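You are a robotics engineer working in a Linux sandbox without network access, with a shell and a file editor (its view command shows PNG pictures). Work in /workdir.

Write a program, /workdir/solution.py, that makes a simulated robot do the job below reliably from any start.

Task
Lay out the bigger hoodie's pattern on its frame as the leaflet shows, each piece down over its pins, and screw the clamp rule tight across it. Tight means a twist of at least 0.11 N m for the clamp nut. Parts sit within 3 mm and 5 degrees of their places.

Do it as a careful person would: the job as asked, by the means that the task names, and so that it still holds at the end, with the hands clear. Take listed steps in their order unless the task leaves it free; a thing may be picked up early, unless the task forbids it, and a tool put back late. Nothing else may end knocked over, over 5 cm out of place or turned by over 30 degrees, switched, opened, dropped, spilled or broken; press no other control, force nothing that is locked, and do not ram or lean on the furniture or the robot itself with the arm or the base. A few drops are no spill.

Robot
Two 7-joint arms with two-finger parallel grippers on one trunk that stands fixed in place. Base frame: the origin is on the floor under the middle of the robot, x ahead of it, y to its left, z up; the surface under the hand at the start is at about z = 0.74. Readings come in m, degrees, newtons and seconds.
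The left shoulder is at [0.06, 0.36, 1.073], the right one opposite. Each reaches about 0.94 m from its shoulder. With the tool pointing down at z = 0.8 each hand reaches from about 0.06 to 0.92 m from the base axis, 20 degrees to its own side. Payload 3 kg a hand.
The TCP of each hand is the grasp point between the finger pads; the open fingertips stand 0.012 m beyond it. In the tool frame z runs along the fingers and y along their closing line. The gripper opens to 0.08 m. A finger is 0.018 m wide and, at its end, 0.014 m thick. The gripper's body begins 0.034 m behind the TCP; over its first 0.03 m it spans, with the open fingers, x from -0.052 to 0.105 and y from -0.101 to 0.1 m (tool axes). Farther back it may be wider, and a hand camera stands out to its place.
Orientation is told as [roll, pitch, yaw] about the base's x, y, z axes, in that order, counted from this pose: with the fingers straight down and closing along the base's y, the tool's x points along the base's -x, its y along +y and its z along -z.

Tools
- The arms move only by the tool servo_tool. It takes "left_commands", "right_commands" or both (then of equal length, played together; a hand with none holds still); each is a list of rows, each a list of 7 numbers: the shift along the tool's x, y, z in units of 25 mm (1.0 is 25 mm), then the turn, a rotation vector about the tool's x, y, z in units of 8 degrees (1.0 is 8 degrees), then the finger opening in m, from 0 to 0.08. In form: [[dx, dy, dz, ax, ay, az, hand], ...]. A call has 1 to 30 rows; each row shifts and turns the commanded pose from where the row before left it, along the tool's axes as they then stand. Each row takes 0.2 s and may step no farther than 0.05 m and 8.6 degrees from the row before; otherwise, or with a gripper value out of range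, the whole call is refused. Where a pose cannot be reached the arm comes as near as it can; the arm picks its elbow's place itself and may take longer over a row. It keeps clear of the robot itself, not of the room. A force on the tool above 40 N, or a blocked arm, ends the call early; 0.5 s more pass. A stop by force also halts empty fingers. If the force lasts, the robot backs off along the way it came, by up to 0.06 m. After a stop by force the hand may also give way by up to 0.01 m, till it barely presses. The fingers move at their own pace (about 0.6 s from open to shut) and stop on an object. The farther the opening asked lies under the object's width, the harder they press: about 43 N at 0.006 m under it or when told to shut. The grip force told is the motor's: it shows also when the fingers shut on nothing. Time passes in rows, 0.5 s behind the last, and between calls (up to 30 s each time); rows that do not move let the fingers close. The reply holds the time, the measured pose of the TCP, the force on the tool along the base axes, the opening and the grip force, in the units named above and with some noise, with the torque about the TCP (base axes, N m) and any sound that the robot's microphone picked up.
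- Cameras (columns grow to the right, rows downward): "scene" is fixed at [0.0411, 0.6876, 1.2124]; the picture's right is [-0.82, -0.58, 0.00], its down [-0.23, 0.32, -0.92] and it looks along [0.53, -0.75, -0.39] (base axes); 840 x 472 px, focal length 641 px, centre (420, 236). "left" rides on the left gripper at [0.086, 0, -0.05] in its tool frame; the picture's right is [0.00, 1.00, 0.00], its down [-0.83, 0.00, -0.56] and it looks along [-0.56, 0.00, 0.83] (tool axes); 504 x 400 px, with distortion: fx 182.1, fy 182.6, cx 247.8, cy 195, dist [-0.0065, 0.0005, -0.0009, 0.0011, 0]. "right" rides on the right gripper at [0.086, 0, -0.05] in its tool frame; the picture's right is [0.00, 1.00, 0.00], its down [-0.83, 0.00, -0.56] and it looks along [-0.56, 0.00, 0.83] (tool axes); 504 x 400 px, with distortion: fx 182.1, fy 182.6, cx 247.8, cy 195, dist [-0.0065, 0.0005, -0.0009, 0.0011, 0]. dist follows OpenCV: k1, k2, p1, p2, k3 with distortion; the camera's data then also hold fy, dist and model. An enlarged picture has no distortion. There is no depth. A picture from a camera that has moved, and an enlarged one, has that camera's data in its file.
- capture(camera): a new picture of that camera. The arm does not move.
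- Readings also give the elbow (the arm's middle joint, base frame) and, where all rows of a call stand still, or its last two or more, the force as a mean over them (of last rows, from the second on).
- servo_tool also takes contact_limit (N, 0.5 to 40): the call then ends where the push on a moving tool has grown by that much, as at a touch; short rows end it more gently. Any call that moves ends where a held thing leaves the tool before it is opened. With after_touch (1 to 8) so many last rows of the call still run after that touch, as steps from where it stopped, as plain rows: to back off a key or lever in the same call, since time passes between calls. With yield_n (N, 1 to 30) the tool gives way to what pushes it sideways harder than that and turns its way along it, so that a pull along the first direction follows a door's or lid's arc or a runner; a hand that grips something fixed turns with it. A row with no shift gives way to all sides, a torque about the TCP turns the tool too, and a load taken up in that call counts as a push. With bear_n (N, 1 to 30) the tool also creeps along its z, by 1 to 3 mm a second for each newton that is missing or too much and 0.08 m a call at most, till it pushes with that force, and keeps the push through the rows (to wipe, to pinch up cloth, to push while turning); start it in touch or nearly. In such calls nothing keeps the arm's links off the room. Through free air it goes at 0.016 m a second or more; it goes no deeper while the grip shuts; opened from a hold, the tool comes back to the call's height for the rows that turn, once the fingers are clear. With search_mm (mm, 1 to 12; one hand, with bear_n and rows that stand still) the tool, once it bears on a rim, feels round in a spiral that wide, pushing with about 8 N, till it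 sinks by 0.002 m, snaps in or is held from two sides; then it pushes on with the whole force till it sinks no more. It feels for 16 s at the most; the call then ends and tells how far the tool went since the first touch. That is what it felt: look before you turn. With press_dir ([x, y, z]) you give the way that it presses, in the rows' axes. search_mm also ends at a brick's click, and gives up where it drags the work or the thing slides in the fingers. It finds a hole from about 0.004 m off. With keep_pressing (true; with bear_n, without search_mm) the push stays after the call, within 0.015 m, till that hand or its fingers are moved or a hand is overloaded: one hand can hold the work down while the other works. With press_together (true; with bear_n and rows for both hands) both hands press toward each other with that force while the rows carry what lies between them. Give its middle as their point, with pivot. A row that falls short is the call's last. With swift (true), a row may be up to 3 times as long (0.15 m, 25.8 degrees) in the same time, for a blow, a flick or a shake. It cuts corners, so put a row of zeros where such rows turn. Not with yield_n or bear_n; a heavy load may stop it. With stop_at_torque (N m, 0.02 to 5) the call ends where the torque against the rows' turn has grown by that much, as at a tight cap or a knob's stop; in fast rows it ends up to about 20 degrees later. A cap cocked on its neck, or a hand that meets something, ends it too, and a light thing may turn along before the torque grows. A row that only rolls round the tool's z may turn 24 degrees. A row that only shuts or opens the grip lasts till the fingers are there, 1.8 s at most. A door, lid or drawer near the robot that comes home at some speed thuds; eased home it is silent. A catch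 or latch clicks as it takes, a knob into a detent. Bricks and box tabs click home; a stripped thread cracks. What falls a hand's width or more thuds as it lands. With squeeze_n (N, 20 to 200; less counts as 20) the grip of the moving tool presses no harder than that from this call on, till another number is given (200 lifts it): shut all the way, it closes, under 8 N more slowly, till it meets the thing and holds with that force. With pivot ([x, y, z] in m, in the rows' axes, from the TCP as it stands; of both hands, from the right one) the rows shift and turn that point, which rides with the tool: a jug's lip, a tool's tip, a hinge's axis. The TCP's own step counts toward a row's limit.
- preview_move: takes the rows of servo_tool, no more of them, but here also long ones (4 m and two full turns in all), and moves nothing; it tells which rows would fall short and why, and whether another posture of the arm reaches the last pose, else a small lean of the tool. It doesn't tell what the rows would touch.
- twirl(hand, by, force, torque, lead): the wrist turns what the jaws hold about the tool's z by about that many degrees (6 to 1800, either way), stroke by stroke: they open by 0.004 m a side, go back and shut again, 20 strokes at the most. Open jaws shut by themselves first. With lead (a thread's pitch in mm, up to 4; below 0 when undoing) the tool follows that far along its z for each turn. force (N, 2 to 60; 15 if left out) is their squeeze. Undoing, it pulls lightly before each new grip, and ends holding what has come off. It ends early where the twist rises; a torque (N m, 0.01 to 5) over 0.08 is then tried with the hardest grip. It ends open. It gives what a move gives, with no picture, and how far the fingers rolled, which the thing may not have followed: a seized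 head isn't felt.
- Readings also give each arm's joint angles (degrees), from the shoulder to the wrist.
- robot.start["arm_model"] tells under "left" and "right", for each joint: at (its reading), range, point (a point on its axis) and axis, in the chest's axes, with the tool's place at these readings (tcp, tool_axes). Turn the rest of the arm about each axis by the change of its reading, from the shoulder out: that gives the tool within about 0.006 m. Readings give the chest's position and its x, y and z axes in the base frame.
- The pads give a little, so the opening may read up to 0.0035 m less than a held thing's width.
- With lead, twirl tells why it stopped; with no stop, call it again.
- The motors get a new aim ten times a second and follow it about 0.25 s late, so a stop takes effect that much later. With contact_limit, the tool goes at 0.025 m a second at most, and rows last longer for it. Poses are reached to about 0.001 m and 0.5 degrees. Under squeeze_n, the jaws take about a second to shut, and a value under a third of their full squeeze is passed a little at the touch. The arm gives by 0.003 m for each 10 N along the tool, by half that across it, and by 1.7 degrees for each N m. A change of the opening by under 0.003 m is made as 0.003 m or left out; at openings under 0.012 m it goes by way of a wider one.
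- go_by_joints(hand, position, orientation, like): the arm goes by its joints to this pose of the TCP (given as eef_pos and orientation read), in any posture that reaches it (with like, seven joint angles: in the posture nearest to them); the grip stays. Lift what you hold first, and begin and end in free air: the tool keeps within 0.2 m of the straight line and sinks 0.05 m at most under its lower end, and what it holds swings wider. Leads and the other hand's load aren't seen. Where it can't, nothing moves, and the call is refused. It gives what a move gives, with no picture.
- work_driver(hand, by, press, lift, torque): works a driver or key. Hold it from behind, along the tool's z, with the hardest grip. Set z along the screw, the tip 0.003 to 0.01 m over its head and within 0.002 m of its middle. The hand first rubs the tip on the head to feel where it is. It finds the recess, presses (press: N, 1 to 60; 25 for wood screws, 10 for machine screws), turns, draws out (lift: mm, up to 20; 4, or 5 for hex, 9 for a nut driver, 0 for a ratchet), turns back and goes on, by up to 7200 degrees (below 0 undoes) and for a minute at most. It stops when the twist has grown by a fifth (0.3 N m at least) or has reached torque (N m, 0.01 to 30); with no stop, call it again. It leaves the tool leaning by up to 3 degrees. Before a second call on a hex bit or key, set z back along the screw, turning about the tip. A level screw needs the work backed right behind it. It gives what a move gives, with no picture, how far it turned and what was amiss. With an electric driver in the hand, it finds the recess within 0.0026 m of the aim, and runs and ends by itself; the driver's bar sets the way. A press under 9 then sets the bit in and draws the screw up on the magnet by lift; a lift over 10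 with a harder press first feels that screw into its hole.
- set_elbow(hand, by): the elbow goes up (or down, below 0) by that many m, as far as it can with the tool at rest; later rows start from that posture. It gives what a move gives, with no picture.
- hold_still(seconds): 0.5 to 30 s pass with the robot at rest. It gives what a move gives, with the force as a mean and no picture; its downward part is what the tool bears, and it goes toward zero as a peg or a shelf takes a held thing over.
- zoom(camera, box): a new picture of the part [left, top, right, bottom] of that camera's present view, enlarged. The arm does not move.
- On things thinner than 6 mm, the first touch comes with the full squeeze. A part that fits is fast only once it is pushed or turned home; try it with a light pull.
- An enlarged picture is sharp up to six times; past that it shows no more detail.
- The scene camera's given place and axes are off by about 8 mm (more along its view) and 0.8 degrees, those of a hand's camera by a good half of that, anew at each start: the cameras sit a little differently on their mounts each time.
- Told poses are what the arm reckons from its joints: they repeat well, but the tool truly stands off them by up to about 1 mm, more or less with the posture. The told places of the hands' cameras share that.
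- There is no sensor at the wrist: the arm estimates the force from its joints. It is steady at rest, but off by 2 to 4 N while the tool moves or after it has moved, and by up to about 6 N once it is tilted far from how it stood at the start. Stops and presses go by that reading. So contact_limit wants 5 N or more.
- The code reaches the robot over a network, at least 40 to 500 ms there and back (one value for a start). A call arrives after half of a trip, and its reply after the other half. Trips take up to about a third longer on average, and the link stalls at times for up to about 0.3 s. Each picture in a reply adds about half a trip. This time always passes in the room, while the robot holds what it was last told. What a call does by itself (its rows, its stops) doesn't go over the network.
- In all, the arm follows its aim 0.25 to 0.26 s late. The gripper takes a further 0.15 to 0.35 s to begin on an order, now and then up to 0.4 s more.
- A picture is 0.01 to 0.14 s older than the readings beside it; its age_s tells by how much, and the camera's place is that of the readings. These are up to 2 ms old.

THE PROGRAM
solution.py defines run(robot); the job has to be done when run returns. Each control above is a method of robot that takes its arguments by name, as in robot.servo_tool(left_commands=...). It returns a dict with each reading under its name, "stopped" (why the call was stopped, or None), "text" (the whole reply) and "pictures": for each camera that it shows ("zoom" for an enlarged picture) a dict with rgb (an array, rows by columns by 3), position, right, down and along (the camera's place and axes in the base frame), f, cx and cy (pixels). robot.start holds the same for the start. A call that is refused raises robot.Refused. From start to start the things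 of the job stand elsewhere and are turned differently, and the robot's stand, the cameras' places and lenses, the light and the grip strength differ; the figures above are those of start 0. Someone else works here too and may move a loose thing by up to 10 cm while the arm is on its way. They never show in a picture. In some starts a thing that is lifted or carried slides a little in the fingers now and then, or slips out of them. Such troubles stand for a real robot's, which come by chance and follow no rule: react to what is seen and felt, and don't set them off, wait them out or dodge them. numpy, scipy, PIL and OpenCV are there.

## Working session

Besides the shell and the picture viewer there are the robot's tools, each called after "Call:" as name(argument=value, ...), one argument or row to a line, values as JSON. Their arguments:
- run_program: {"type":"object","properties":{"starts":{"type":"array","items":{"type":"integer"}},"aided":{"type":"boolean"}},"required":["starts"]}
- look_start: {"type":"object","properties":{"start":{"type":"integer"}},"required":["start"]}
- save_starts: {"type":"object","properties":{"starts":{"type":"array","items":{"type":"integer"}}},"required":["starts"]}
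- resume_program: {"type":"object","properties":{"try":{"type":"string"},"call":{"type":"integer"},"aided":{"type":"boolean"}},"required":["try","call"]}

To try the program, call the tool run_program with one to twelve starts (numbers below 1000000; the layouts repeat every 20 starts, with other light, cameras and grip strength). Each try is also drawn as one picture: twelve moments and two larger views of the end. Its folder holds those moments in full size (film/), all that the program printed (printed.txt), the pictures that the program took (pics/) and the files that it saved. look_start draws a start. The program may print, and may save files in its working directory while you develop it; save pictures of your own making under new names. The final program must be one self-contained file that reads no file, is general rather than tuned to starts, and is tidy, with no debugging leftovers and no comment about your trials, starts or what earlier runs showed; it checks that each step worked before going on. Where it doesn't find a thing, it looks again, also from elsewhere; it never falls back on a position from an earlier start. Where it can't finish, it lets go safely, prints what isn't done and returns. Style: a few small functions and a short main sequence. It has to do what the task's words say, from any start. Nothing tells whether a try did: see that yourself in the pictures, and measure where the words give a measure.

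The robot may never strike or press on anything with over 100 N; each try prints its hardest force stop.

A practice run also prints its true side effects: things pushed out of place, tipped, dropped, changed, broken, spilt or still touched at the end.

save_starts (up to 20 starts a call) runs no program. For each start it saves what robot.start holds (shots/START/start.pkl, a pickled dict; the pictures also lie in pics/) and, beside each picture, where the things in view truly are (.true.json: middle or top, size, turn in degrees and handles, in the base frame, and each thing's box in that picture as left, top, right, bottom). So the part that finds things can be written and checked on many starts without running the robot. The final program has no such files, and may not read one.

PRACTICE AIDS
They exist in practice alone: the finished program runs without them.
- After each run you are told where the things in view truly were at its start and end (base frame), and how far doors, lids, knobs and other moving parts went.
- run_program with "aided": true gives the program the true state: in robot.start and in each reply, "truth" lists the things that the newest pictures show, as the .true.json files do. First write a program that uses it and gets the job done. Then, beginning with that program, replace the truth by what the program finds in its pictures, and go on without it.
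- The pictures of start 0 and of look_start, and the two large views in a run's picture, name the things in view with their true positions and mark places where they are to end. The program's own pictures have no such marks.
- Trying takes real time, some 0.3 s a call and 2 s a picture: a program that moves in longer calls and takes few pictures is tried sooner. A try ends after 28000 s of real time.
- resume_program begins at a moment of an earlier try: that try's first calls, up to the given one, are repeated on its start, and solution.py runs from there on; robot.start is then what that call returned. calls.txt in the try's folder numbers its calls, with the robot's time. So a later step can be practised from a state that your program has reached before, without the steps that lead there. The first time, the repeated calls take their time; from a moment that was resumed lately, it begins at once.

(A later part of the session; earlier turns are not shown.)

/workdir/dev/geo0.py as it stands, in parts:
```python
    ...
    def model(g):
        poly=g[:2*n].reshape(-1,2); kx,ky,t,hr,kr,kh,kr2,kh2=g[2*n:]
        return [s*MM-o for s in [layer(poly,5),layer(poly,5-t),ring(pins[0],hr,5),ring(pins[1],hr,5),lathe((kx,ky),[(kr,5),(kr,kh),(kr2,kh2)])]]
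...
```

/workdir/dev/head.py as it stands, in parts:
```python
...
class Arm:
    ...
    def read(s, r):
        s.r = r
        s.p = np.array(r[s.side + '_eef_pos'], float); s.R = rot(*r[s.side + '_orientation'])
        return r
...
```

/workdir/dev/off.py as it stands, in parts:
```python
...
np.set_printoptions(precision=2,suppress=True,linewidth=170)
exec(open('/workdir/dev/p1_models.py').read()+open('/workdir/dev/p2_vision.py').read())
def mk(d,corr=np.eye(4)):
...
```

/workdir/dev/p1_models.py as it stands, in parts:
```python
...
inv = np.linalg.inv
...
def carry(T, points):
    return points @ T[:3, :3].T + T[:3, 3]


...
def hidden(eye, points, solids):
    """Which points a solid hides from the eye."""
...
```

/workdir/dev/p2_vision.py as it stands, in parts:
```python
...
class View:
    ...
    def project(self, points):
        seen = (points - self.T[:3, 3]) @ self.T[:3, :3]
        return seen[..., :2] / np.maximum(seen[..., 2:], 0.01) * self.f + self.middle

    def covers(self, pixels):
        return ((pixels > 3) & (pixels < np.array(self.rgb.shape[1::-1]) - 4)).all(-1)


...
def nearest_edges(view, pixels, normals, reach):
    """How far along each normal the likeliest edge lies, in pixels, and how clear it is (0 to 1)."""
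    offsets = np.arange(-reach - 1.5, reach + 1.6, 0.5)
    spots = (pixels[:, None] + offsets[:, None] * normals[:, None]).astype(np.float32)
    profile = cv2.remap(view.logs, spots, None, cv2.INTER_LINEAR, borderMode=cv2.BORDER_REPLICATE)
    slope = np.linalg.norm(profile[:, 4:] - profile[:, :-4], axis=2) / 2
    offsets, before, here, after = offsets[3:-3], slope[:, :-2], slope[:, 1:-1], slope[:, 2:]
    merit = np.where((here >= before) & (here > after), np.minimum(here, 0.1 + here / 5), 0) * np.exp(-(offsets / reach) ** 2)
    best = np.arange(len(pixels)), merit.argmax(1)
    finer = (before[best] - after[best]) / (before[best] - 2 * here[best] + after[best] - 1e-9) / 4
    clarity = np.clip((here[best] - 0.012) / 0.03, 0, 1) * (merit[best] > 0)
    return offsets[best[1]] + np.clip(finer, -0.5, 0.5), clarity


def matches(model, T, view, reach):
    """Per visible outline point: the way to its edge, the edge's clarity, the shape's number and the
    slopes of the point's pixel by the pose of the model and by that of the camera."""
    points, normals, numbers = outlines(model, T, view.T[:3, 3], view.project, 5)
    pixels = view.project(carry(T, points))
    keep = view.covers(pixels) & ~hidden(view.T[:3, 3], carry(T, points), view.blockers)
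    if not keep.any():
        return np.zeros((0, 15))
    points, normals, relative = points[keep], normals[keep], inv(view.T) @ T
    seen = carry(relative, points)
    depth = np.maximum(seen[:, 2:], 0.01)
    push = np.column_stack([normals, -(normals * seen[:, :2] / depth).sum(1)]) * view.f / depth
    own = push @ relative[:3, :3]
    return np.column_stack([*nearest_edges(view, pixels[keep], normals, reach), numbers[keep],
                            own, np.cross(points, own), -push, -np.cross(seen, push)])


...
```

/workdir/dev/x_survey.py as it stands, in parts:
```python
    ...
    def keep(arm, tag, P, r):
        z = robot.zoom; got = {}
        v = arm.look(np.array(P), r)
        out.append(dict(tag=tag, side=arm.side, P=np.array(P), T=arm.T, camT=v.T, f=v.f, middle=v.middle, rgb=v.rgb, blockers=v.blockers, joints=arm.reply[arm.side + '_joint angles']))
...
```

View /workdir/tmp/a.png

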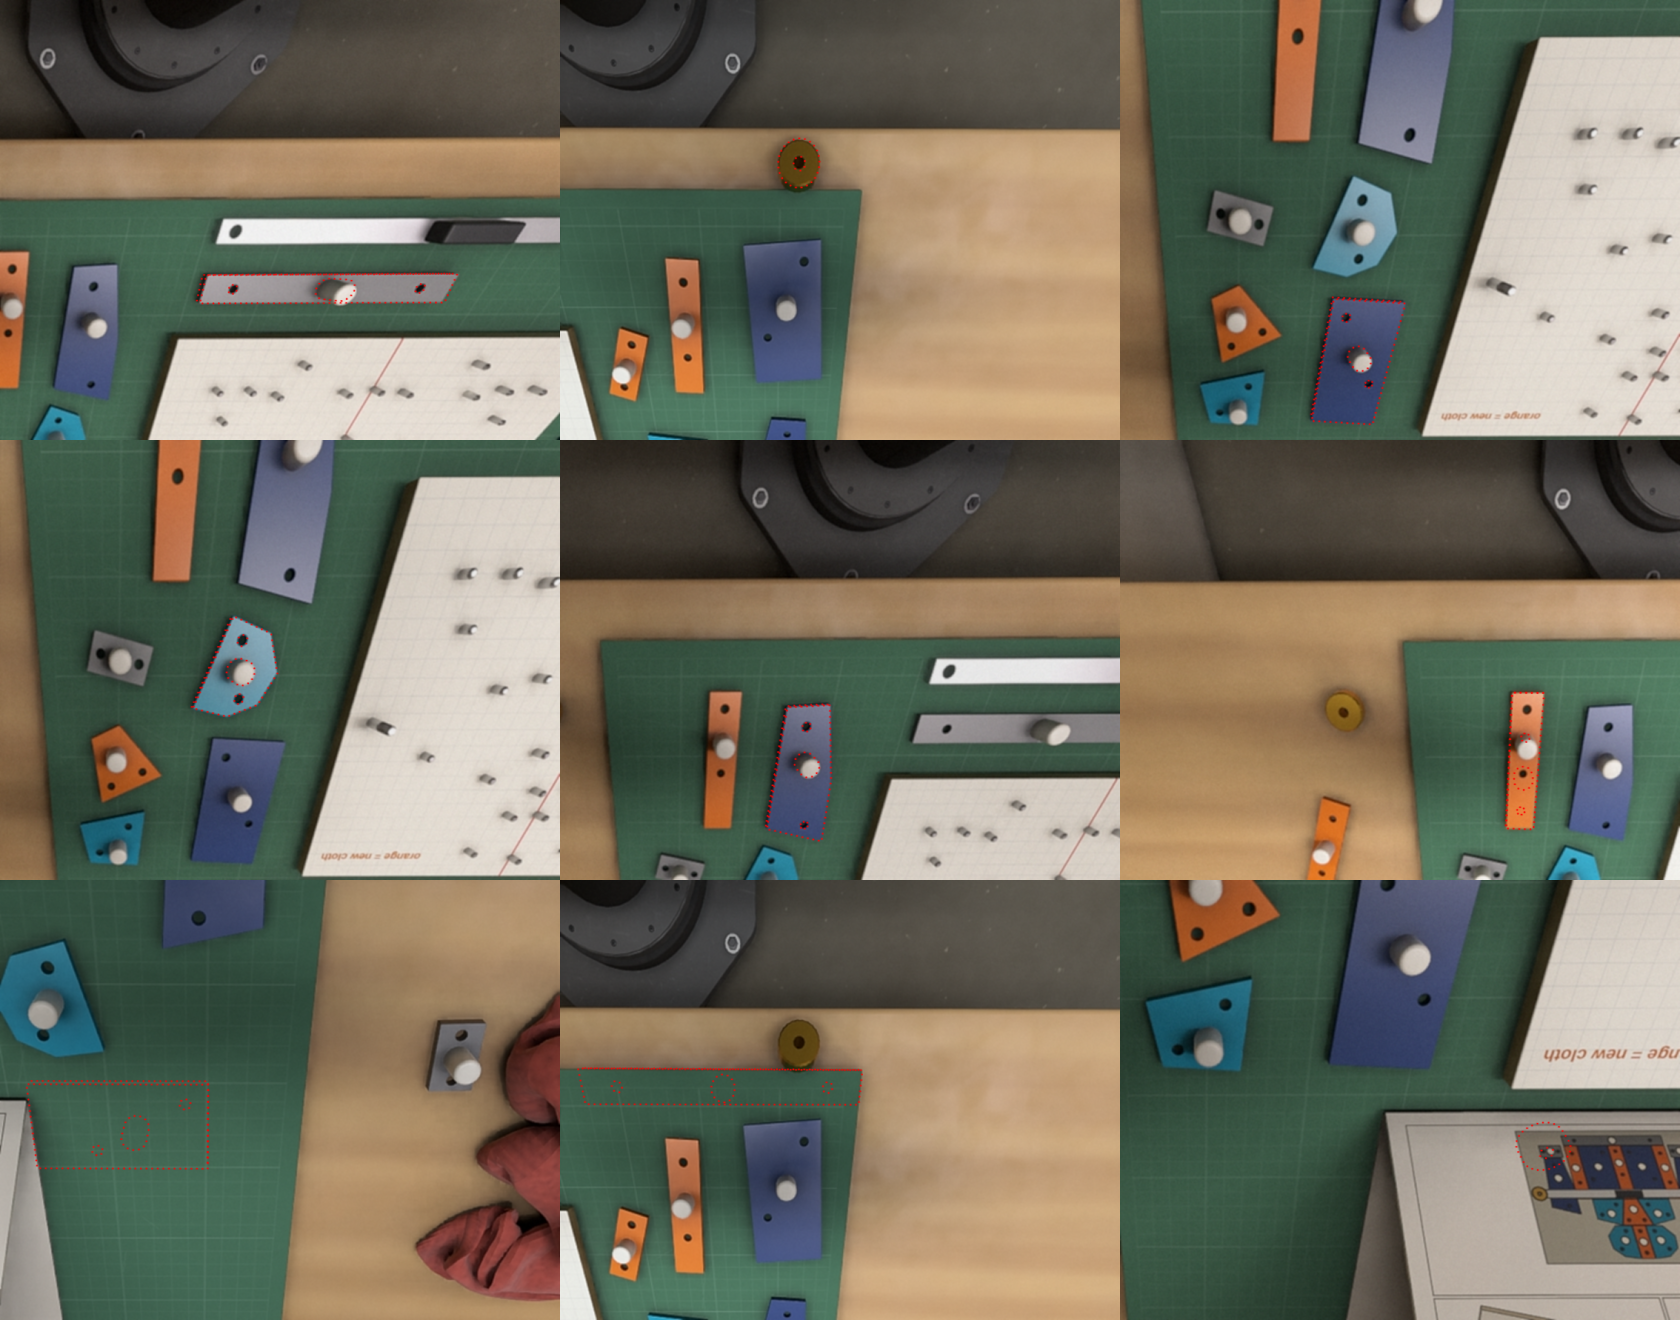

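```bash
cd /workdir; python3 - <<'EOF'
s=open('dev/p2_vision.py').read()
s=s.replace('''    keep = view.covers(pixels) & ~hidden(view.T[:3, 3], carry(T, points), view.blockers)
    if not keep.any():
        return np.zeros((0, 15))
    points, normals, relative = points[keep], normals[keep], inv(view.T) @ T
''','''    keep = view.covers(pixels) & ~hidden(view.T[:3, 3], carry(T, points), view.blockers)
    # An edge of the far face would be mistaken for the near face's, where the side between them looks narrow.
    relative, twins = inv(view.T) @ T, points * (1, 1, -1) + (0, 0, model.face)
    far = (numbers < 2) & ((twins - points)[:, 2] * inv(relative)[2, 3] > 0)
    keep &= ~far | (np.abs(((view.project(carry(T, twins)) - pixels) * normals).sum(1)) > 2 * reach + 1)
    if not keep.any():
        return np.zeros((0, 15))
    points, normals = points[keep], normals[keep]
''').replace("(here[best] - 0.012) / 0.03","(here[best] - 0.022) / 0.04")
open('dev/p2_vision.py','w').write(s)
EOF
python3 dev/t1.py runs/007_start5; cat dev/p1_models.py dev/p2_vision.py dev/p3_arm.py dev/x_survey.py > solution.py
```

```text
left (0.52, 0.96, 0.93, 0.93, 0.9) [-0.46  0.56 -1.1 ] [ 0.05 -0.02  0.13] [-4.1   3.73 -5.4   4.33  3.23 -1.87]
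t 25.69829797744751
right (0.56, 0.91, 0.91, 0.9, 0.8) [-0.26 -0.07 -0.26] [ 0.02 -0.08  0.23] [-7.05 -3.02 -7.69 -2.59 -1.8  -0.34]
t 25.14714550971985
hood half     q1.00 s0.62 tilt   0 | hood half     [-0.5   0.79 -0.62] 0 | next [('hood half', 0.49)]
side panel    q1.00 s0.58 tilt   2 | side panel    [ 0.83 -0.63  1.37] 0 | next [('hood gusset', 0.62)]
neck insert   q1.00 s0.64 tilt   1 | neck insert   [-0.35 -0.19  1.51] 0 | next [('yoke', 0.47)]
front         q0.98 s0.66 tilt   0 | front piece   [-0.34  0.68 -1.3 ] 0 | next [('front', 0.68)]
yoke          q0.98 s0.63 tilt   0 | yoke piece    [-0.28  0.3  -1.63] 0 | next [('yoke', 0.46)]
cuff          q0.98 s0.56 tilt   1 | cuff piece    [-2.54 -0.41  1.77] 0 | next [('clamp nut', 0.46)]
yoke          q0.98 s0.59 tilt   0 | yoke piece    [-0.65 -0.25  1.33] 0 | next [('yoke', 0.48)]
centre strip  q0.97 s0.61 tilt   1 | centre strip  [-0.01 -0.17  0.42] 0 | next [('hood gusset', 0.62)]
sleeve        q0.96 s0.66 tilt   1 | sleeve piece  [-0.27  0.54 -2.43] 0 | next [('sleeve', 0.55)]
hood gusset   q0.96 s0.51 tilt   1 | hood gusset   [-0.62  0.22 -0.55] 0 | next [('centre strip', 0.53)]
front         q0.96 s0.61 tilt   0 | front piece   [-0.05  0.11 -0.57] 0 | next [('front', 0.68)]
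hood half     q0.95 s0.64 tilt   1 | hood half     [-0.34 -0.36 -0.66] 0 | next [('neck insert', 0.45)]
hem band      q0.95 s0.68 tilt   1 | hem band      [-0.78 -0.17 -0.25] 0 | next [('hood gusset', 0.59)]
side panel    q0.93 s0.67 tilt   2 | side panel    [-0.46  0.86 -0.9 ] 0 | next [('centre strip', 0.43)]
cuff          q0.92 s0.56 tilt   0 | cuff piece    [ 0.04 -0.45 -1.71] 0 | next [('hood gusset', 0.26)]
sleeve        q0.89 s0.64 tilt   1 | sleeve piece  [ 0.26  0.46 -1.3 ] 0 | next [('sleeve', 0.61)]
clamp nut     q0.74 s0.64 tilt   1 | front piece   [-88.48   6.29 -11.04] 0 | next []
centre strip  q0.60 s0.37 tilt  10 | hood half     [  45.29 -121.43   -4.97] 0 | next []
hem band      q0.56 s0.39 tilt  12 | front piece   [81.7  85.08 -3.4 ] 0 | next [('clamp nut', 0.51)]
side panel    q0.54 s0.47 tilt  18 | hem band      [  2.44 -24.78  -5.97] 0 | next [('front', 0.48)]
side panel    q0.53 s0.52 tilt   6 | centre strip  [ 0.58  0.82 -4.51] 0 | next [('hood gusset', 0.47)]
centre strip  q0.52 s0.45 tilt   7 | side panel    [1.28 0.94 3.83] 0 | next [('neck insert', 0.24)]
front         q0.48 s0.43 tilt   6 | hem band      [-17.72 -38.74   2.28] 0 | next [('sleeve', 0.39)]
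centre strip  q0.48 s0.40 tilt  14 | hem band      [ 2.55 30.09 -6.1 ] 0 | next [('front', 0.45)]
```

Call:
run_program(
  starts=[9,12,13,15,18,19],
  aided=true,
)

```text
start 9: the program ran to its end; ended at 65 s after 62 calls; force stops 0; side effects: none; picture: runs/008_start9/film.png
truly, at the start (base frame, m): front piece middle [0.5, 0.265, 0.76], turned -86.0 degrees; front piece middle [0.68, -0.255, 0.76], turned -93.0 degrees; yoke piece middle [0.71, -0.34, 0.76], turned -78.0 degrees; yoke piece middle [0.62, 0.175, 0.76], turned -98.0 degrees; side panel middle [0.51, 0.195, 0.76], turned -93.0 degrees; side panel middle [0.463, -0.385, 0.76], turned 7.0 degrees; sleeve piece middle [0.51, -0.255, 0.76], turned -87.0 degrees; sleeve piece middle [0.63, 0.265, 0.76], turned -94.0 degrees; cuff piece middle [0.776, 0.341, 0.749], turned 168.0 degrees; cuff piece middle [0.585, -0.34, 0.76], turned -104.0 degrees; hood half middle [0.705, 0.185, 0.76], turned -75.0 degrees; hood half middle [0.595, -0.265, 0.76], turned -110.0 degrees; centre strip middle [0.5, -0.312, 0.76], turned -90.0 degrees; neck insert middle [0.647, -0.34, 0.76], turned -65.0 degrees; hood gusset middle [0.51, 0.15, 0.76], turned -85.0 degrees; hem band middle [0.476, -0.102, 0.76], turned -90.0 degrees
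truly, at the end (base frame, m): front piece middle [0.5, 0.265, 0.76], turned -86.0 degrees; front piece middle [0.68, -0.255, 0.76], turned -93.0 degrees; yoke piece middle [0.71, -0.34, 0.76], turned -78.0 degrees; yoke piece middle [0.62, 0.175, 0.76], turned -98.0 degrees; side panel middle [0.51, 0.195, 0.76], turned -93.0 degrees; side panel middle [0.463, -0.385, 0.76], turned 7.0 degrees; sleeve piece middle [0.51, -0.255, 0.76], turned -87.0 degrees; sleeve piece middle [0.63, 0.265, 0.76], turned -94.0 degrees; cuff piece middle [0.776, 0.341, 0.749], turned 168.0 degrees; cuff piece middle [0.585, -0.34, 0.76], turned -104.0 degrees; hood half middle [0.705, 0.185, 0.76], turned -75.0 degrees; hood half middle [0.595, -0.265, 0.76], turned -110.0 degrees; centre strip middle [0.5, -0.312, 0.76], turned -90.0 degrees; neck insert middle [0.647, -0.34, 0.76], turned -65.0 degrees; hood gusset middle [0.51, 0.15, 0.76], turned -85.0 degrees; hem band middle [0.476, -0.102, 0.76], turned -90.0 degrees

start 12: the program ran to its end; ended at 67 s after 62 calls; force stops 0; side effects: none; picture: runs/008_start12/film.png
truly, at the start (base frame, m): front piece middle [0.55, 0.315, 0.76], turned -86.0 degrees; front piece middle [0.73, -0.205, 0.76], turned -93.0 degrees; yoke piece middle [0.76, -0.29, 0.76], turned -78.0 degrees; yoke piece middle [0.67, 0.225, 0.76], turned -98.0 degrees; side panel middle [0.784, 0.364, 0.76], turned 173.0 degrees; side panel middle [0.513, -0.367, 0.756], turned -120.0 degrees; sleeve piece middle [0.56, -0.205, 0.76], turned -87.0 degrees; sleeve piece middle [0.68, 0.315, 0.76], turned -94.0 degrees; cuff piece middle [0.637, 0.432, 0.751], turned 96.0 degrees; cuff piece middle [0.635, -0.29, 0.76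], turned -104.0 degrees; hood half middle [0.755, 0.235, 0.76], turned -75.0 degrees; hood half middle [0.645, -0.215, 0.76], turned -110.0 degrees; centre strip middle [0.55, -0.262, 0.76], turned -90.0 degrees; neck insert middle [0.697, -0.29, 0.76], turned -65.0 degrees; hood gusset middle [0.537, 0.239, 0.76], turned -61.0 degrees; hem band middle [0.526, -0.052, 0.76], turned -90.0 degrees
truly, at the end (base frame, m): front piece middle [0.55, 0.315, 0.76], turned -86.0 degrees; front piece middle [0.73, -0.205, 0.76], turned -93.0 degrees; yoke piece middle [0.76, -0.29, 0.76], turned -78.0 degrees; yoke piece middle [0.67, 0.225, 0.76], turned -98.0 degrees; side panel middle [0.784, 0.364, 0.76], turned 173.0 degrees; side panel middle [0.513, -0.367, 0.756], turned -120.0 degrees; sleeve piece middle [0.56, -0.205, 0.76], turned -87.0 degrees; sleeve piece middle [0.68, 0.315, 0.76], turned -94.0 degrees; cuff piece middle [0.637, 0.432, 0.751], turned 96.0 degrees; cuff piece middle [0.635, -0.29, 0.76], turned -104.0 degrees; hood half middle [0.755, 0.235, 0.76], turned -75.0 degrees; hood half middle [0.645, -0.215, 0.76], turned -110.0 degrees; centre strip middle [0.55, -0.262, 0.76], turned -90.0 degrees; neck insert middle [0.697, -0.29, 0.76], turned -65.0 degrees; hood gusset middle [0.537, 0.239, 0.76], turned -61.0 degrees; hem band middle [0.526, -0.052, 0.76], turned -90.0 degrees

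start 13: the program ran to its end; ended at 81 s after 62 calls; force stops 0; side effects: none; picture: runs/008_start13/film.png
truly, at the start (base frame, m): front piece middle [0.5, 0.315, 0.76], turned -86.0 degrees; front piece middle [0.68, -0.205, 0.76], turned -93.0 degrees; yoke piece middle [0.71, -0.29, 0.76], turned -78.0 degrees; yoke piece middle [0.62, 0.225, 0.76], turned -98.0 degrees; side panel middle [0.514, 0.451, 0.751], turned -8.0 degrees; side panel middle [0.505, -0.334, 0.76], turned -59.0 degrees; sleeve piece middle [0.51, -0.205, 0.76], turned -87.0 degrees; sleeve piece middle [0.63, 0.315, 0.76], turned -94.0 degrees; cuff piece middle [0.788, 0.319, 0.76], turned -82.0 degrees; cuff piece middle [0.585, -0.29, 0.76], turned -104.0 degrees; hood half middle [0.705, 0.235, 0.76], turned -75.0 degrees; hood half middle [0.595, -0.215, 0.76], turned -110.0 degrees; centre strip middle [0.5, -0.262, 0.76], turned -90.0 degrees; neck insert middle [0.647, -0.29, 0.76], turned -65.0 degrees; hood gusset middle [0.51, 0.2, 0.76], turned -85.0 degrees; hem band middle [0.476, -0.052, 0.76], turned -90.0 degrees
truly, at the end (base frame, m): front piece middle [0.5, 0.315, 0.76], turned -86.0 degrees; front piece middle [0.68, -0.205, 0.76], turned -93.0 degrees; yoke piece middle [0.71, -0.29, 0.76], turned -78.0 degrees; yoke piece middle [0.62, 0.225, 0.76], turned -98.0 degrees; side panel middle [0.514, 0.451, 0.751], turned -8.0 degrees; side panel middle [0.505, -0.334, 0.76], turned -59.0 degrees; sleeve piece middle [0.51, -0.205, 0.76], turned -87.0 degrees; sleeve piece middle [0.63, 0.315, 0.76], turned -94.0 degrees; cuff piece middle [0.788, 0.319, 0.76], turned -82.0 degrees; cuff piece middle [0.585, -0.29, 0.76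], turned -104.0 degrees; hood half middle [0.705, 0.235, 0.76], turned -75.0 degrees; hood half middle [0.595, -0.215, 0.76], turned -110.0 degrees; centre strip middle [0.5, -0.262, 0.76], turned -90.0 degrees; neck insert middle [0.647, -0.29, 0.76], turned -65.0 degrees; hood gusset middle [0.51, 0.2, 0.76], turned -85.0 degrees; hem band middle [0.476, -0.052, 0.76], turned -90.0 degrees

start 15: the program ran to its end; ended at 65 s after 62 calls; force stops 0; side effects: none; picture: runs/008_start15/film.png
truly, at the start (base frame, m): front piece middle [0.45, 0.265, 0.76], turned -86.0 degrees; front piece middle [0.63, -0.255, 0.76], turned -93.0 degrees; yoke piece middle [0.66, -0.34, 0.76], turned -78.0 degrees; yoke piece middle [0.57, 0.175, 0.76], turned -98.0 degrees; side panel middle [0.438, 0.203, 0.76], turned -82.0 degrees; side panel middle [0.364, -0.257, 0.757], turned 12.0 degrees; sleeve piece middle [0.46, -0.255, 0.76], turned -87.0 degrees; sleeve piece middle [0.58, 0.265, 0.76], turned -94.0 degrees; cuff piece middle [0.773, 0.294, 0.76], turned -147.0 degrees; cuff piece middle [0.541, -0.35, 0.76], turned 101.0 degrees; hood half middle [0.641, 0.173, 0.76], turned 28.0 degrees; hood half middle [0.545, -0.265, 0.76], turned -110.0 degrees; centre strip middle [0.45, -0.312, 0.76], turned -90.0 degrees; neck insert middle [0.597, -0.34, 0.76], turned -65.0 degrees; hood gusset middle [0.46, 0.15, 0.76], turned -85.0 degrees; hem band middle [0.426, -0.102, 0.76], turned -90.0 degrees
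truly, at the end (base frame, m): front piece middle [0.45, 0.265, 0.76], turned -86.0 degrees; front piece middle [0.63, -0.255, 0.76], turned -93.0 degrees; yoke piece middle [0.66, -0.34, 0.76], turned -78.0 degrees; yoke piece middle [0.57, 0.175, 0.76], turned -98.0 degrees; side panel middle [0.438, 0.203, 0.76], turned -82.0 degrees; side panel middle [0.364, -0.257, 0.757], turned 12.0 degrees; sleeve piece middle [0.46, -0.255, 0.76], turned -87.0 degrees; sleeve piece middle [0.58, 0.265, 0.76], turned -94.0 degrees; cuff piece middle [0.773, 0.294, 0.76], turned -147.0 degrees; cuff piece middle [0.541, -0.35, 0.76], turned 101.0 degrees; hood half middle [0.641, 0.173, 0.76], turned 28.0 degrees; hood half middle [0.545, -0.265, 0.76], turned -110.0 degrees; centre strip middle [0.45, -0.312, 0.76], turned -90.0 degrees; neck insert middle [0.597, -0.34, 0.76], turned -65.0 degrees; hood gusset middle [0.46, 0.15, 0.76], turned -85.0 degrees; hem band middle [0.426, -0.102, 0.76], turned -90.0 degrees

start 18: the program ran to its end; ended at 57 s after 62 calls; force stops 0; side effects: none; picture: runs/008_start18/film.png
truly, at the start (base frame, m): front piece middle [0.45, 0.315, 0.76], turned -86.0 degrees; front piece middle [0.63, -0.205, 0.76], turned -93.0 degrees; yoke piece middle [0.66, -0.29, 0.76], turned -78.0 degrees; yoke piece middle [0.544, 0.223, 0.76], turned 82.0 degrees; side panel middle [0.46, 0.245, 0.76], turned -93.0 degrees; side panel middle [0.551, -0.387, 0.751], turned 93.0 degrees; sleeve piece middle [0.46, -0.205, 0.76], turned -87.0 degrees; sleeve piece middle [0.58, 0.315, 0.76], turned -94.0 degrees; cuff piece middle [0.744, 0.376, 0.757], turned 44.0 degrees; cuff piece middle [0.535, -0.29, 0.76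], turned -104.0 degrees; hood half middle [0.655, 0.235, 0.76], turned -75.0 degrees; hood half middle [0.545, -0.215, 0.76], turned -110.0 degrees; centre strip middle [0.468, -0.293, 0.76], turned 170.0 degrees; neck insert middle [0.597, -0.29, 0.76], turned -65.0 degrees; hood gusset middle [0.46, 0.2, 0.76], turned -85.0 degrees; hem band middle [0.426, -0.052, 0.76], turned -90.0 degrees
truly, at the end (base frame, m): front piece middle [0.45, 0.315, 0.76], turned -86.0 degrees; front piece middle [0.63, -0.205, 0.76], turned -93.0 degrees; yoke piece middle [0.66, -0.29, 0.76], turned -78.0 degrees; yoke piece middle [0.544, 0.223, 0.76], turned 82.0 degrees; side panel middle [0.46, 0.245, 0.76], turned -93.0 degrees; side panel middle [0.551, -0.387, 0.751], turned 93.0 degrees; sleeve piece middle [0.46, -0.205, 0.76], turned -87.0 degrees; sleeve piece middle [0.58, 0.315, 0.76], turned -94.0 degrees; cuff piece middle [0.744, 0.376, 0.757], turned 44.0 degrees; cuff piece middle [0.535, -0.29, 0.76], turned -104.0 degrees; hood half middle [0.655, 0.235, 0.76], turned -75.0 degrees; hood half middle [0.545, -0.215, 0.76], turned -110.0 degrees; centre strip middle [0.468, -0.293, 0.76], turned 170.0 degrees; neck insert middle [0.597, -0.29, 0.76], turned -65.0 degrees; hood gusset middle [0.46, 0.2, 0.76], turned -85.0 degrees; hem band middle [0.426, -0.052, 0.76], turned -90.0 degrees

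start 19: the program ran to its end; ended at 60 s after 62 calls; force stops 0; side effects: none; picture: runs/008_start19/film.png
truly, at the start (base frame, m): front piece middle [0.5, 0.265, 0.76], turned -86.0 degrees; front piece middle [0.68, -0.255, 0.76], turned -93.0 degrees; yoke piece middle [0.71, -0.34, 0.76], turned -78.0 degrees; yoke piece middle [0.62, 0.175, 0.76], turned -98.0 degrees; side panel middle [0.414, 0.191, 0.756], turned -179.0 degrees; side panel middle [0.478, -0.394, 0.76], turned 26.0 degrees; sleeve piece middle [0.51, -0.255, 0.76], turned -87.0 degrees; sleeve piece middle [0.63, 0.265, 0.76], turned -94.0 degrees; cuff piece middle [0.715, 0.353, 0.751], turned -14.0 degrees; cuff piece middle [0.585, -0.34, 0.76], turned -104.0 degrees; hood half middle [0.705, 0.185, 0.76], turned -75.0 degrees; hood half middle [0.595, -0.265, 0.76], turned -110.0 degrees; centre strip middle [0.5, -0.312, 0.76], turned -90.0 degrees; neck insert middle [0.647, -0.34, 0.76], turned -65.0 degrees; hood gusset middle [0.475, 0.168, 0.76], turned 37.0 degrees; hem band middle [0.476, -0.102, 0.76], turned -90.0 degrees
truly, at the end (base frame, m): front piece middle [0.5, 0.265, 0.76], turned -86.0 degrees; front piece middle [0.68, -0.255, 0.76], turned -93.0 degrees; yoke piece middle [0.71, -0.34, 0.76], turned -78.0 degrees; yoke piece middle [0.62, 0.175, 0.76], turned -98.0 degrees; side panel middle [0.414, 0.191, 0.756], turned -179.0 degrees; side panel middle [0.478, -0.394, 0.76], turned 26.0 degrees; sleeve piece middle [0.51, -0.255, 0.76], turned -87.0 degrees; sleeve piece middle [0.63, 0.265, 0.76], turned -94.0 degrees; cuff piece middle [0.715, 0.353, 0.751], turned -14.0 degrees; cuff piece middle [0.585, -0.34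, 0.76], turned -104.0 degrees; hood half middle [0.705, 0.185, 0.76], turned -75.0 degrees; hood half middle [0.595, -0.265, 0.76], turned -110.0 degrees; centre strip middle [0.5, -0.312, 0.76], turned -90.0 degrees; neck insert middle [0.647, -0.34, 0.76], turned -65.0 degrees; hood gusset middle [0.475, 0.168, 0.76], turned 37.0 degrees; hem band middle [0.476, -0.102, 0.76], turned -90.0 degrees
```

```bash
cd /workdir && ls -la . dev runs | head -80 && cat dev/p1_models.py
```

```text
.:
total 60
drwxr-xr-x  8 agent agent  4096 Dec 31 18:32 .
drwxr-xr-x 22 root  root   4096 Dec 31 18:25 ..
drwxr-xr-x  2 agent agent  4096 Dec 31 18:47 dev
drwxr-xr-x  2 agent agent  4096 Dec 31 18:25 pics
drwxr-xr-x 15 agent agent  4096 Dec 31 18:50 runs
drwxr-xr-x 22 agent agent  4096 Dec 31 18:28 shots
-rw-r--r--  1 agent agent 21065 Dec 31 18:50 solution.py
drwxr-xr-x  3 agent agent  4096 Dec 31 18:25 start0
drwxr-xr-x  2 agent agent  4096 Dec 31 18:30 tmp

dev:
total 64516
drwxr-xr-x 2 agent agent     4096 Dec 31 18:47 .
drwxr-xr-x 8 agent agent     4096 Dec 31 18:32 ..
-rw-r--r-- 1 agent agent     1233 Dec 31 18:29 base.py
-rw-r--r-- 1 agent agent     1098 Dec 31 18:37 calib0.pkl
-rw-r--r-- 1 agent agent     3741 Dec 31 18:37 calib0.py
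-rw-r--r-- 1 agent agent     1267 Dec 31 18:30 cam.py
-rw-r--r-- 1 agent agent 59971064 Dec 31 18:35 data0.pkl
-rw-r--r-- 1 agent agent  5993674 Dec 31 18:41 data1.pkl
-rw-r--r-- 1 agent agent      457 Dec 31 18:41 fix0.pkl
-rw-r--r-- 1 agent agent     4209 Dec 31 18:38 geo0.py
-rw-r--r-- 1 agent agent     2670 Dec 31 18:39 geo1.py
-rw-r--r-- 1 agent agent     2768 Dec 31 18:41 geo2.py
-rw-r--r-- 1 agent agent     3284 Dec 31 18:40 head.py
-rw-r--r-- 1 agent agent     2028 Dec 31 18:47 off.py
-rw-r--r-- 1 agent agent     7511 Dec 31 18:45 p1_models.py
-rw-r--r-- 1 agent agent     8398 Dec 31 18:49 p2_vision.py
-rw-r--r-- 1 agent agent     3252 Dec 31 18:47 p3_arm.py
-rw-r--r-- 1 agent agent      457 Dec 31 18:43 seg0.py
-rw-r--r-- 1 agent agent     1559 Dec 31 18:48 t1.py
-rw-r--r-- 1 agent agent     3773 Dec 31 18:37 vis0.py
-rw-r--r-- 1 agent agent     1904 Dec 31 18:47 x_survey.py

runs:
total 60
drwxr-xr-x 15 agent agent 4096 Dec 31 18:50 .
drwxr-xr-x  8 agent agent 4096 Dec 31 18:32 ..
drwxr-xr-x  3 agent agent 4096 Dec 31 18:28 002_start1
drwxr-xr-x  4 agent agent 4096 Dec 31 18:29 003_start0
drwxr-xr-x  4 agent agent 4096 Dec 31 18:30 004_start0
drwxr-xr-x  4 agent agent 4096 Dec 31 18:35 005_start0
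drwxr-xr-x  4 agent agent 4096 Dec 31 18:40 006_start0
drwxr-xr-x  4 agent agent 4096 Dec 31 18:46 007_start12
drwxr-xr-x  4 agent agent 4096 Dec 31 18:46 007_start5
drwxr-xr-x  4 agent agent 4096 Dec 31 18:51 008_start12
drwxr-xr-x  4 agent agent 4096 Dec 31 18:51 008_start13
drwxr-xr-x  4 agent agent 4096 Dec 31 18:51 008_start15
drwxr-xr-x  4 agent agent 4096 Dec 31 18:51 008_start18
drwxr-xr-x  4 agent agent 4096 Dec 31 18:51 008_start19
drwxr-xr-x  4 agent agent 4096 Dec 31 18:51 008_start9
"""Lays the hoodie pattern out on its pin frame and screws the clamp rule down across it.

Everything is found by matching the edges of 3-D models to the pictures of the hand cameras.
Poses are 4 x 4 matrices in m; the drawings below are in mm, in the frame's own axes: from the
middle of its top, x toward the leaflet, y to the left, z up.
"""
from dataclasses import dataclass

import cv2
import numpy as np
from scipy.spatial import ConvexHull
from scipy.spatial.transform import Rotation

MM = 1e-3
TABLE_Z = 0.74
MAT, BOARD, PLATE, KNOB, PIN, STUD, RULE, NUT = np.array([8.5, 14, 5, 21, 9, 24.5, 5.4, 11.7]) * MM
TIP = 11 * MM                                   # fingertips beyond the TCP

# name: outline, holes, knob; of mirrored pairs, the left one
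PATTERN = {
    "hood gusset": ([(106, 10), (106, -10), (53, -10), (53, 10)], [(97, 0), (62, 0)], (79.5, 0)),
    "neck insert": ([(52, 23), (52, -23), (9, -10), (9, 10)], [(44, 12), (44, -12)], (26, 0)),
    "centre strip": ([(8, 10), (8, -10), (-86, -10), (-86, 10)], [(-34, 0), (-76, 0)], (-55, 0)),
    "front": ([(8, 60), (8, 11), (-86, 11), (-86, 60)], [(-26, 49), (-74, 22)], (-48, 35)),
    "hood half": ([(106, 11), (103, 34), (90, 49), (70, 51), (53, 36), (53, 11)], [(91, 36), (62, 22)], (77, 27)),
    "yoke": ([(52, 24), (42, 60), (9, 60), (9, 11)], [(35, 51), (18, 25)], (33, 36)),
    "hem band": ([(-87, 82), (-87, -82), (-105, -82), (-105, 82)], [(-96, 62), (-96, -62)], (-96, 0)),
    "side panel": ([(8, 82), (8, 61), (-86, 61), (-86, 82)], [(-20, 71.5), (-72, 71.5)], (-46, 71.5)),
    "cuff": ([(-65, 123), (-65, 87), (-87, 87), (-87, 123)], [(-76, 117), (-76, 93)], (-76, 105)),
    "sleeve": ([(22, 126), (34, 83), (-14, 83), (-64, 91.5), (-64, 119)], [(20, 98), (-51, 105)], (-28, 104)),
}
STUDS = [(-1, 140), (-1, -140)]


# ---------------------------------------------------------------- poses and solids

def pose(position=(0, 0, 0), angles=(0, 0, 0)):
    T = np.eye(4)
    T[:3, :3], T[:3, 3] = Rotation.from_euler("xyz", angles, degrees=True).as_matrix(), position
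    return T


DOWN = pose(angles=(0, 180, 0))                 # the tool's axes at orientation 0, 0, 0
inv = np.linalg.inv


def twist(x):
    T = np.eye(4)
    T[:3, :3], T[:3, 3] = Rotation.from_rotvec(x[3:]).as_matrix(), x[:3]
    return T


def untwist(T):
    return np.r_[T[:3, 3], Rotation.from_matrix(T[:3, :3]).as_rotvec()]


def carry(T, points):
    return points @ T[:3, :3].T + T[:3, 3]


def raised(T, by):
    return pose((0, 0, by)) @ T


def tilt_of(T):
    return np.degrees(np.arccos(np.clip(T[2, 2], -1, 1)))


def layer(outline, z):
    return np.column_stack([np.array(outline) * MM, np.full(len(outline), z)])


def rectangle(x, y):
    return [(x, y), (x, -y), (-x, -y), (-x, y)]


def block(xs, ys, zs):
    return np.array([(x, y, z) for x in xs for y in ys for z in zs]) * MM


def lathe(middle, *profile, sides=24):
    """Points of a round solid, from its (radius in mm, height in m) pairs."""
    a = np.arange(sides) * 2 * np.pi / sides
    return np.vstack([layer(middle + r * np.column_stack([np.cos(a), np.sin(a)]), z) for r, z in profile])


def solid(points):
    """The planes round the points: inside, all of them give a negative distance."""
    return np.unique(ConvexHull(points).equations.round(7), axis=0)


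def placed(T, solids):
    back = inv(T)
    return [planes @ back for planes in solids]


def hidden(eye, points, solids):
    """Which points a solid hides from the eye."""
    out = np.zeros(len(points), bool)
    for planes in solids:
        a, b = (p @ planes[:, :3].T + planes[:, 3] + 0.3 * MM for p in (eye, points))
        with np.errstate(all="ignore"):
            t = a / (a - b)
        out |= np.where(a > b, t, 0).max(1, initial=0) < np.where(a < b, t, 1).min(1, initial=1)
    return out


# ---------------------------------------------------------------- the kit

@dataclass(eq=False)
class Model:
    name: str
    shapes: list                                # convex point sets whose outlines show as edges
    bodies: list                                # convex point sets that hide and obstruct
    face: float                                 # height of the face that shows best from above
    symmetry: int = 360                         # degrees after which it looks the same

    def __post_init__(self):
        self.solids = [solid(points) for points in self.bodies]
        self.points = np.vstack(self.bodies)
        self.radius = np.linalg.norm(self.points[:, :2], axis=1).max()


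def plate(name, outline, holes, bore, thick, handle, symmetry):
    faces = [layer(outline, z) for z in (thick, 0)]
    rims = [lathe(hole, (bore, z)) for z in (thick, 0) for hole in holes]
    return Model(name, faces + rims + [handle], [np.vstack(faces), handle], thick, symmetry)


def piece(name, side=1):
    outline, holes, knob = ((np.array(v) - PATTERN[name][2]) * (1, side) for v in PATTERN[name])
    symmetry = 180 if name in ("hood gusset", "hem band", "cuff") else 360
    return plate(name, outline, holes, 2.9, PLATE, lathe(knob, (6.5, PLATE), (6.5, KNOB - MM), (5.9, KNOB)), symmetry)


def frame_model():
    spots = {(x, y * side) for _, holes, _ in PATTERN.values() for x, y in holes for side in (1, -1)}
    pins = [lathe(spot, (2.47, 0), (2.47, PIN - 1.3 * MM), (1.45, PIN), sides=16) for spot in sorted(spots)]
    studs = [lathe(spot, (2.95, 0), (2.95, STUD - 1.6 * MM), (1.95, STUD), sides=16) for spot in STUDS]
    top, bottom = (layer(rectangle(113.7, 154.7), z) for z in (0, -BOARD))
    return Model("frame", [top] + studs + pins, [np.vstack([top, bottom])] + studs, 0)


def rule_model():
    handle = np.vstack([layer(rectangle(6 - i, 22 - j), RULE + z * MM) for i, j, z in
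                        [(1, 1, 0), (0, 1, 1), (1, 0, 1), (0, 1, 12.5), (1, 0, 12.5), (1, 1, 13.5)]])
    return plate("clamp rule", rectangle(7, 150), [(0, 140), (0, -140)], 3.75, RULE, handle, 180)


def nut_model():
    body = lathe((0, 0), (11, 0), (11.75, 0.7 * MM), (11.75, NUT - 0.7 * MM), (11, NUT))
    return Model("clamp nut", [body] + [lathe((0, 0), (3.35, z)) for z in (NUT, 0)], [body], NUT, 1)


def leaflet_steps():
    """(model, seat on the frame) of every part, in the leaflet's order."""
    steps = []
    for name, (_, _, (x, y)) in PATTERN.items():
        for side in (1, -1) if y else (1,):
            alike = side < 0 and name in ("side panel", "cuff")
            steps.append((steps[-1][0] if alike else piece(name, side), pose((x * MM, y * side * MM, 0))))
    steps.append((CLAMP_RULE, pose((STUDS[0][0] * MM, 0, PLATE))))
    return steps + [(CLAMP_NUT, pose((x * MM, y * MM, PLATE + RULE))) for x, y in STUDS]


FRAME, CLAMP_RULE, CLAMP_NUT = frame_model(), rule_model(), nut_model()
STEPS = leaflet_steps()
LEAFLET = solid(np.vstack([block((129, 330), (-216, 216), [-14]), block((289, 330), (-216, 216), [254])]))


def hand_bodies(opening):
    """The fingers and the gripper's body in the tool's axes."""
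    inner = opening / MM / 2
    fingers = [block((-x, x), s * (inner + np.array(ys)), zs) for s in (1, -1)
               for x, ys, zs in [(9.3, (0, 14.7), (-7, 11.2)), (11, (5, 26.5), (-38, -22))]]
    necks = [np.vstack([block((-10, 10), s * (inner + np.array(ys)), [z]) for ys, z in [((7, 14.7), -6), ((12, 26.5), -24)]])
             for s in (1, -1)]
    body = np.vstack([block((-20, 20), (-102, 102), (-36, -110)), block((-31, 31), (-40, 40), (-36, -110))])
    return fingers + necks + [body, block((-53, -30), (-17, 17), (-46, -84))]
```

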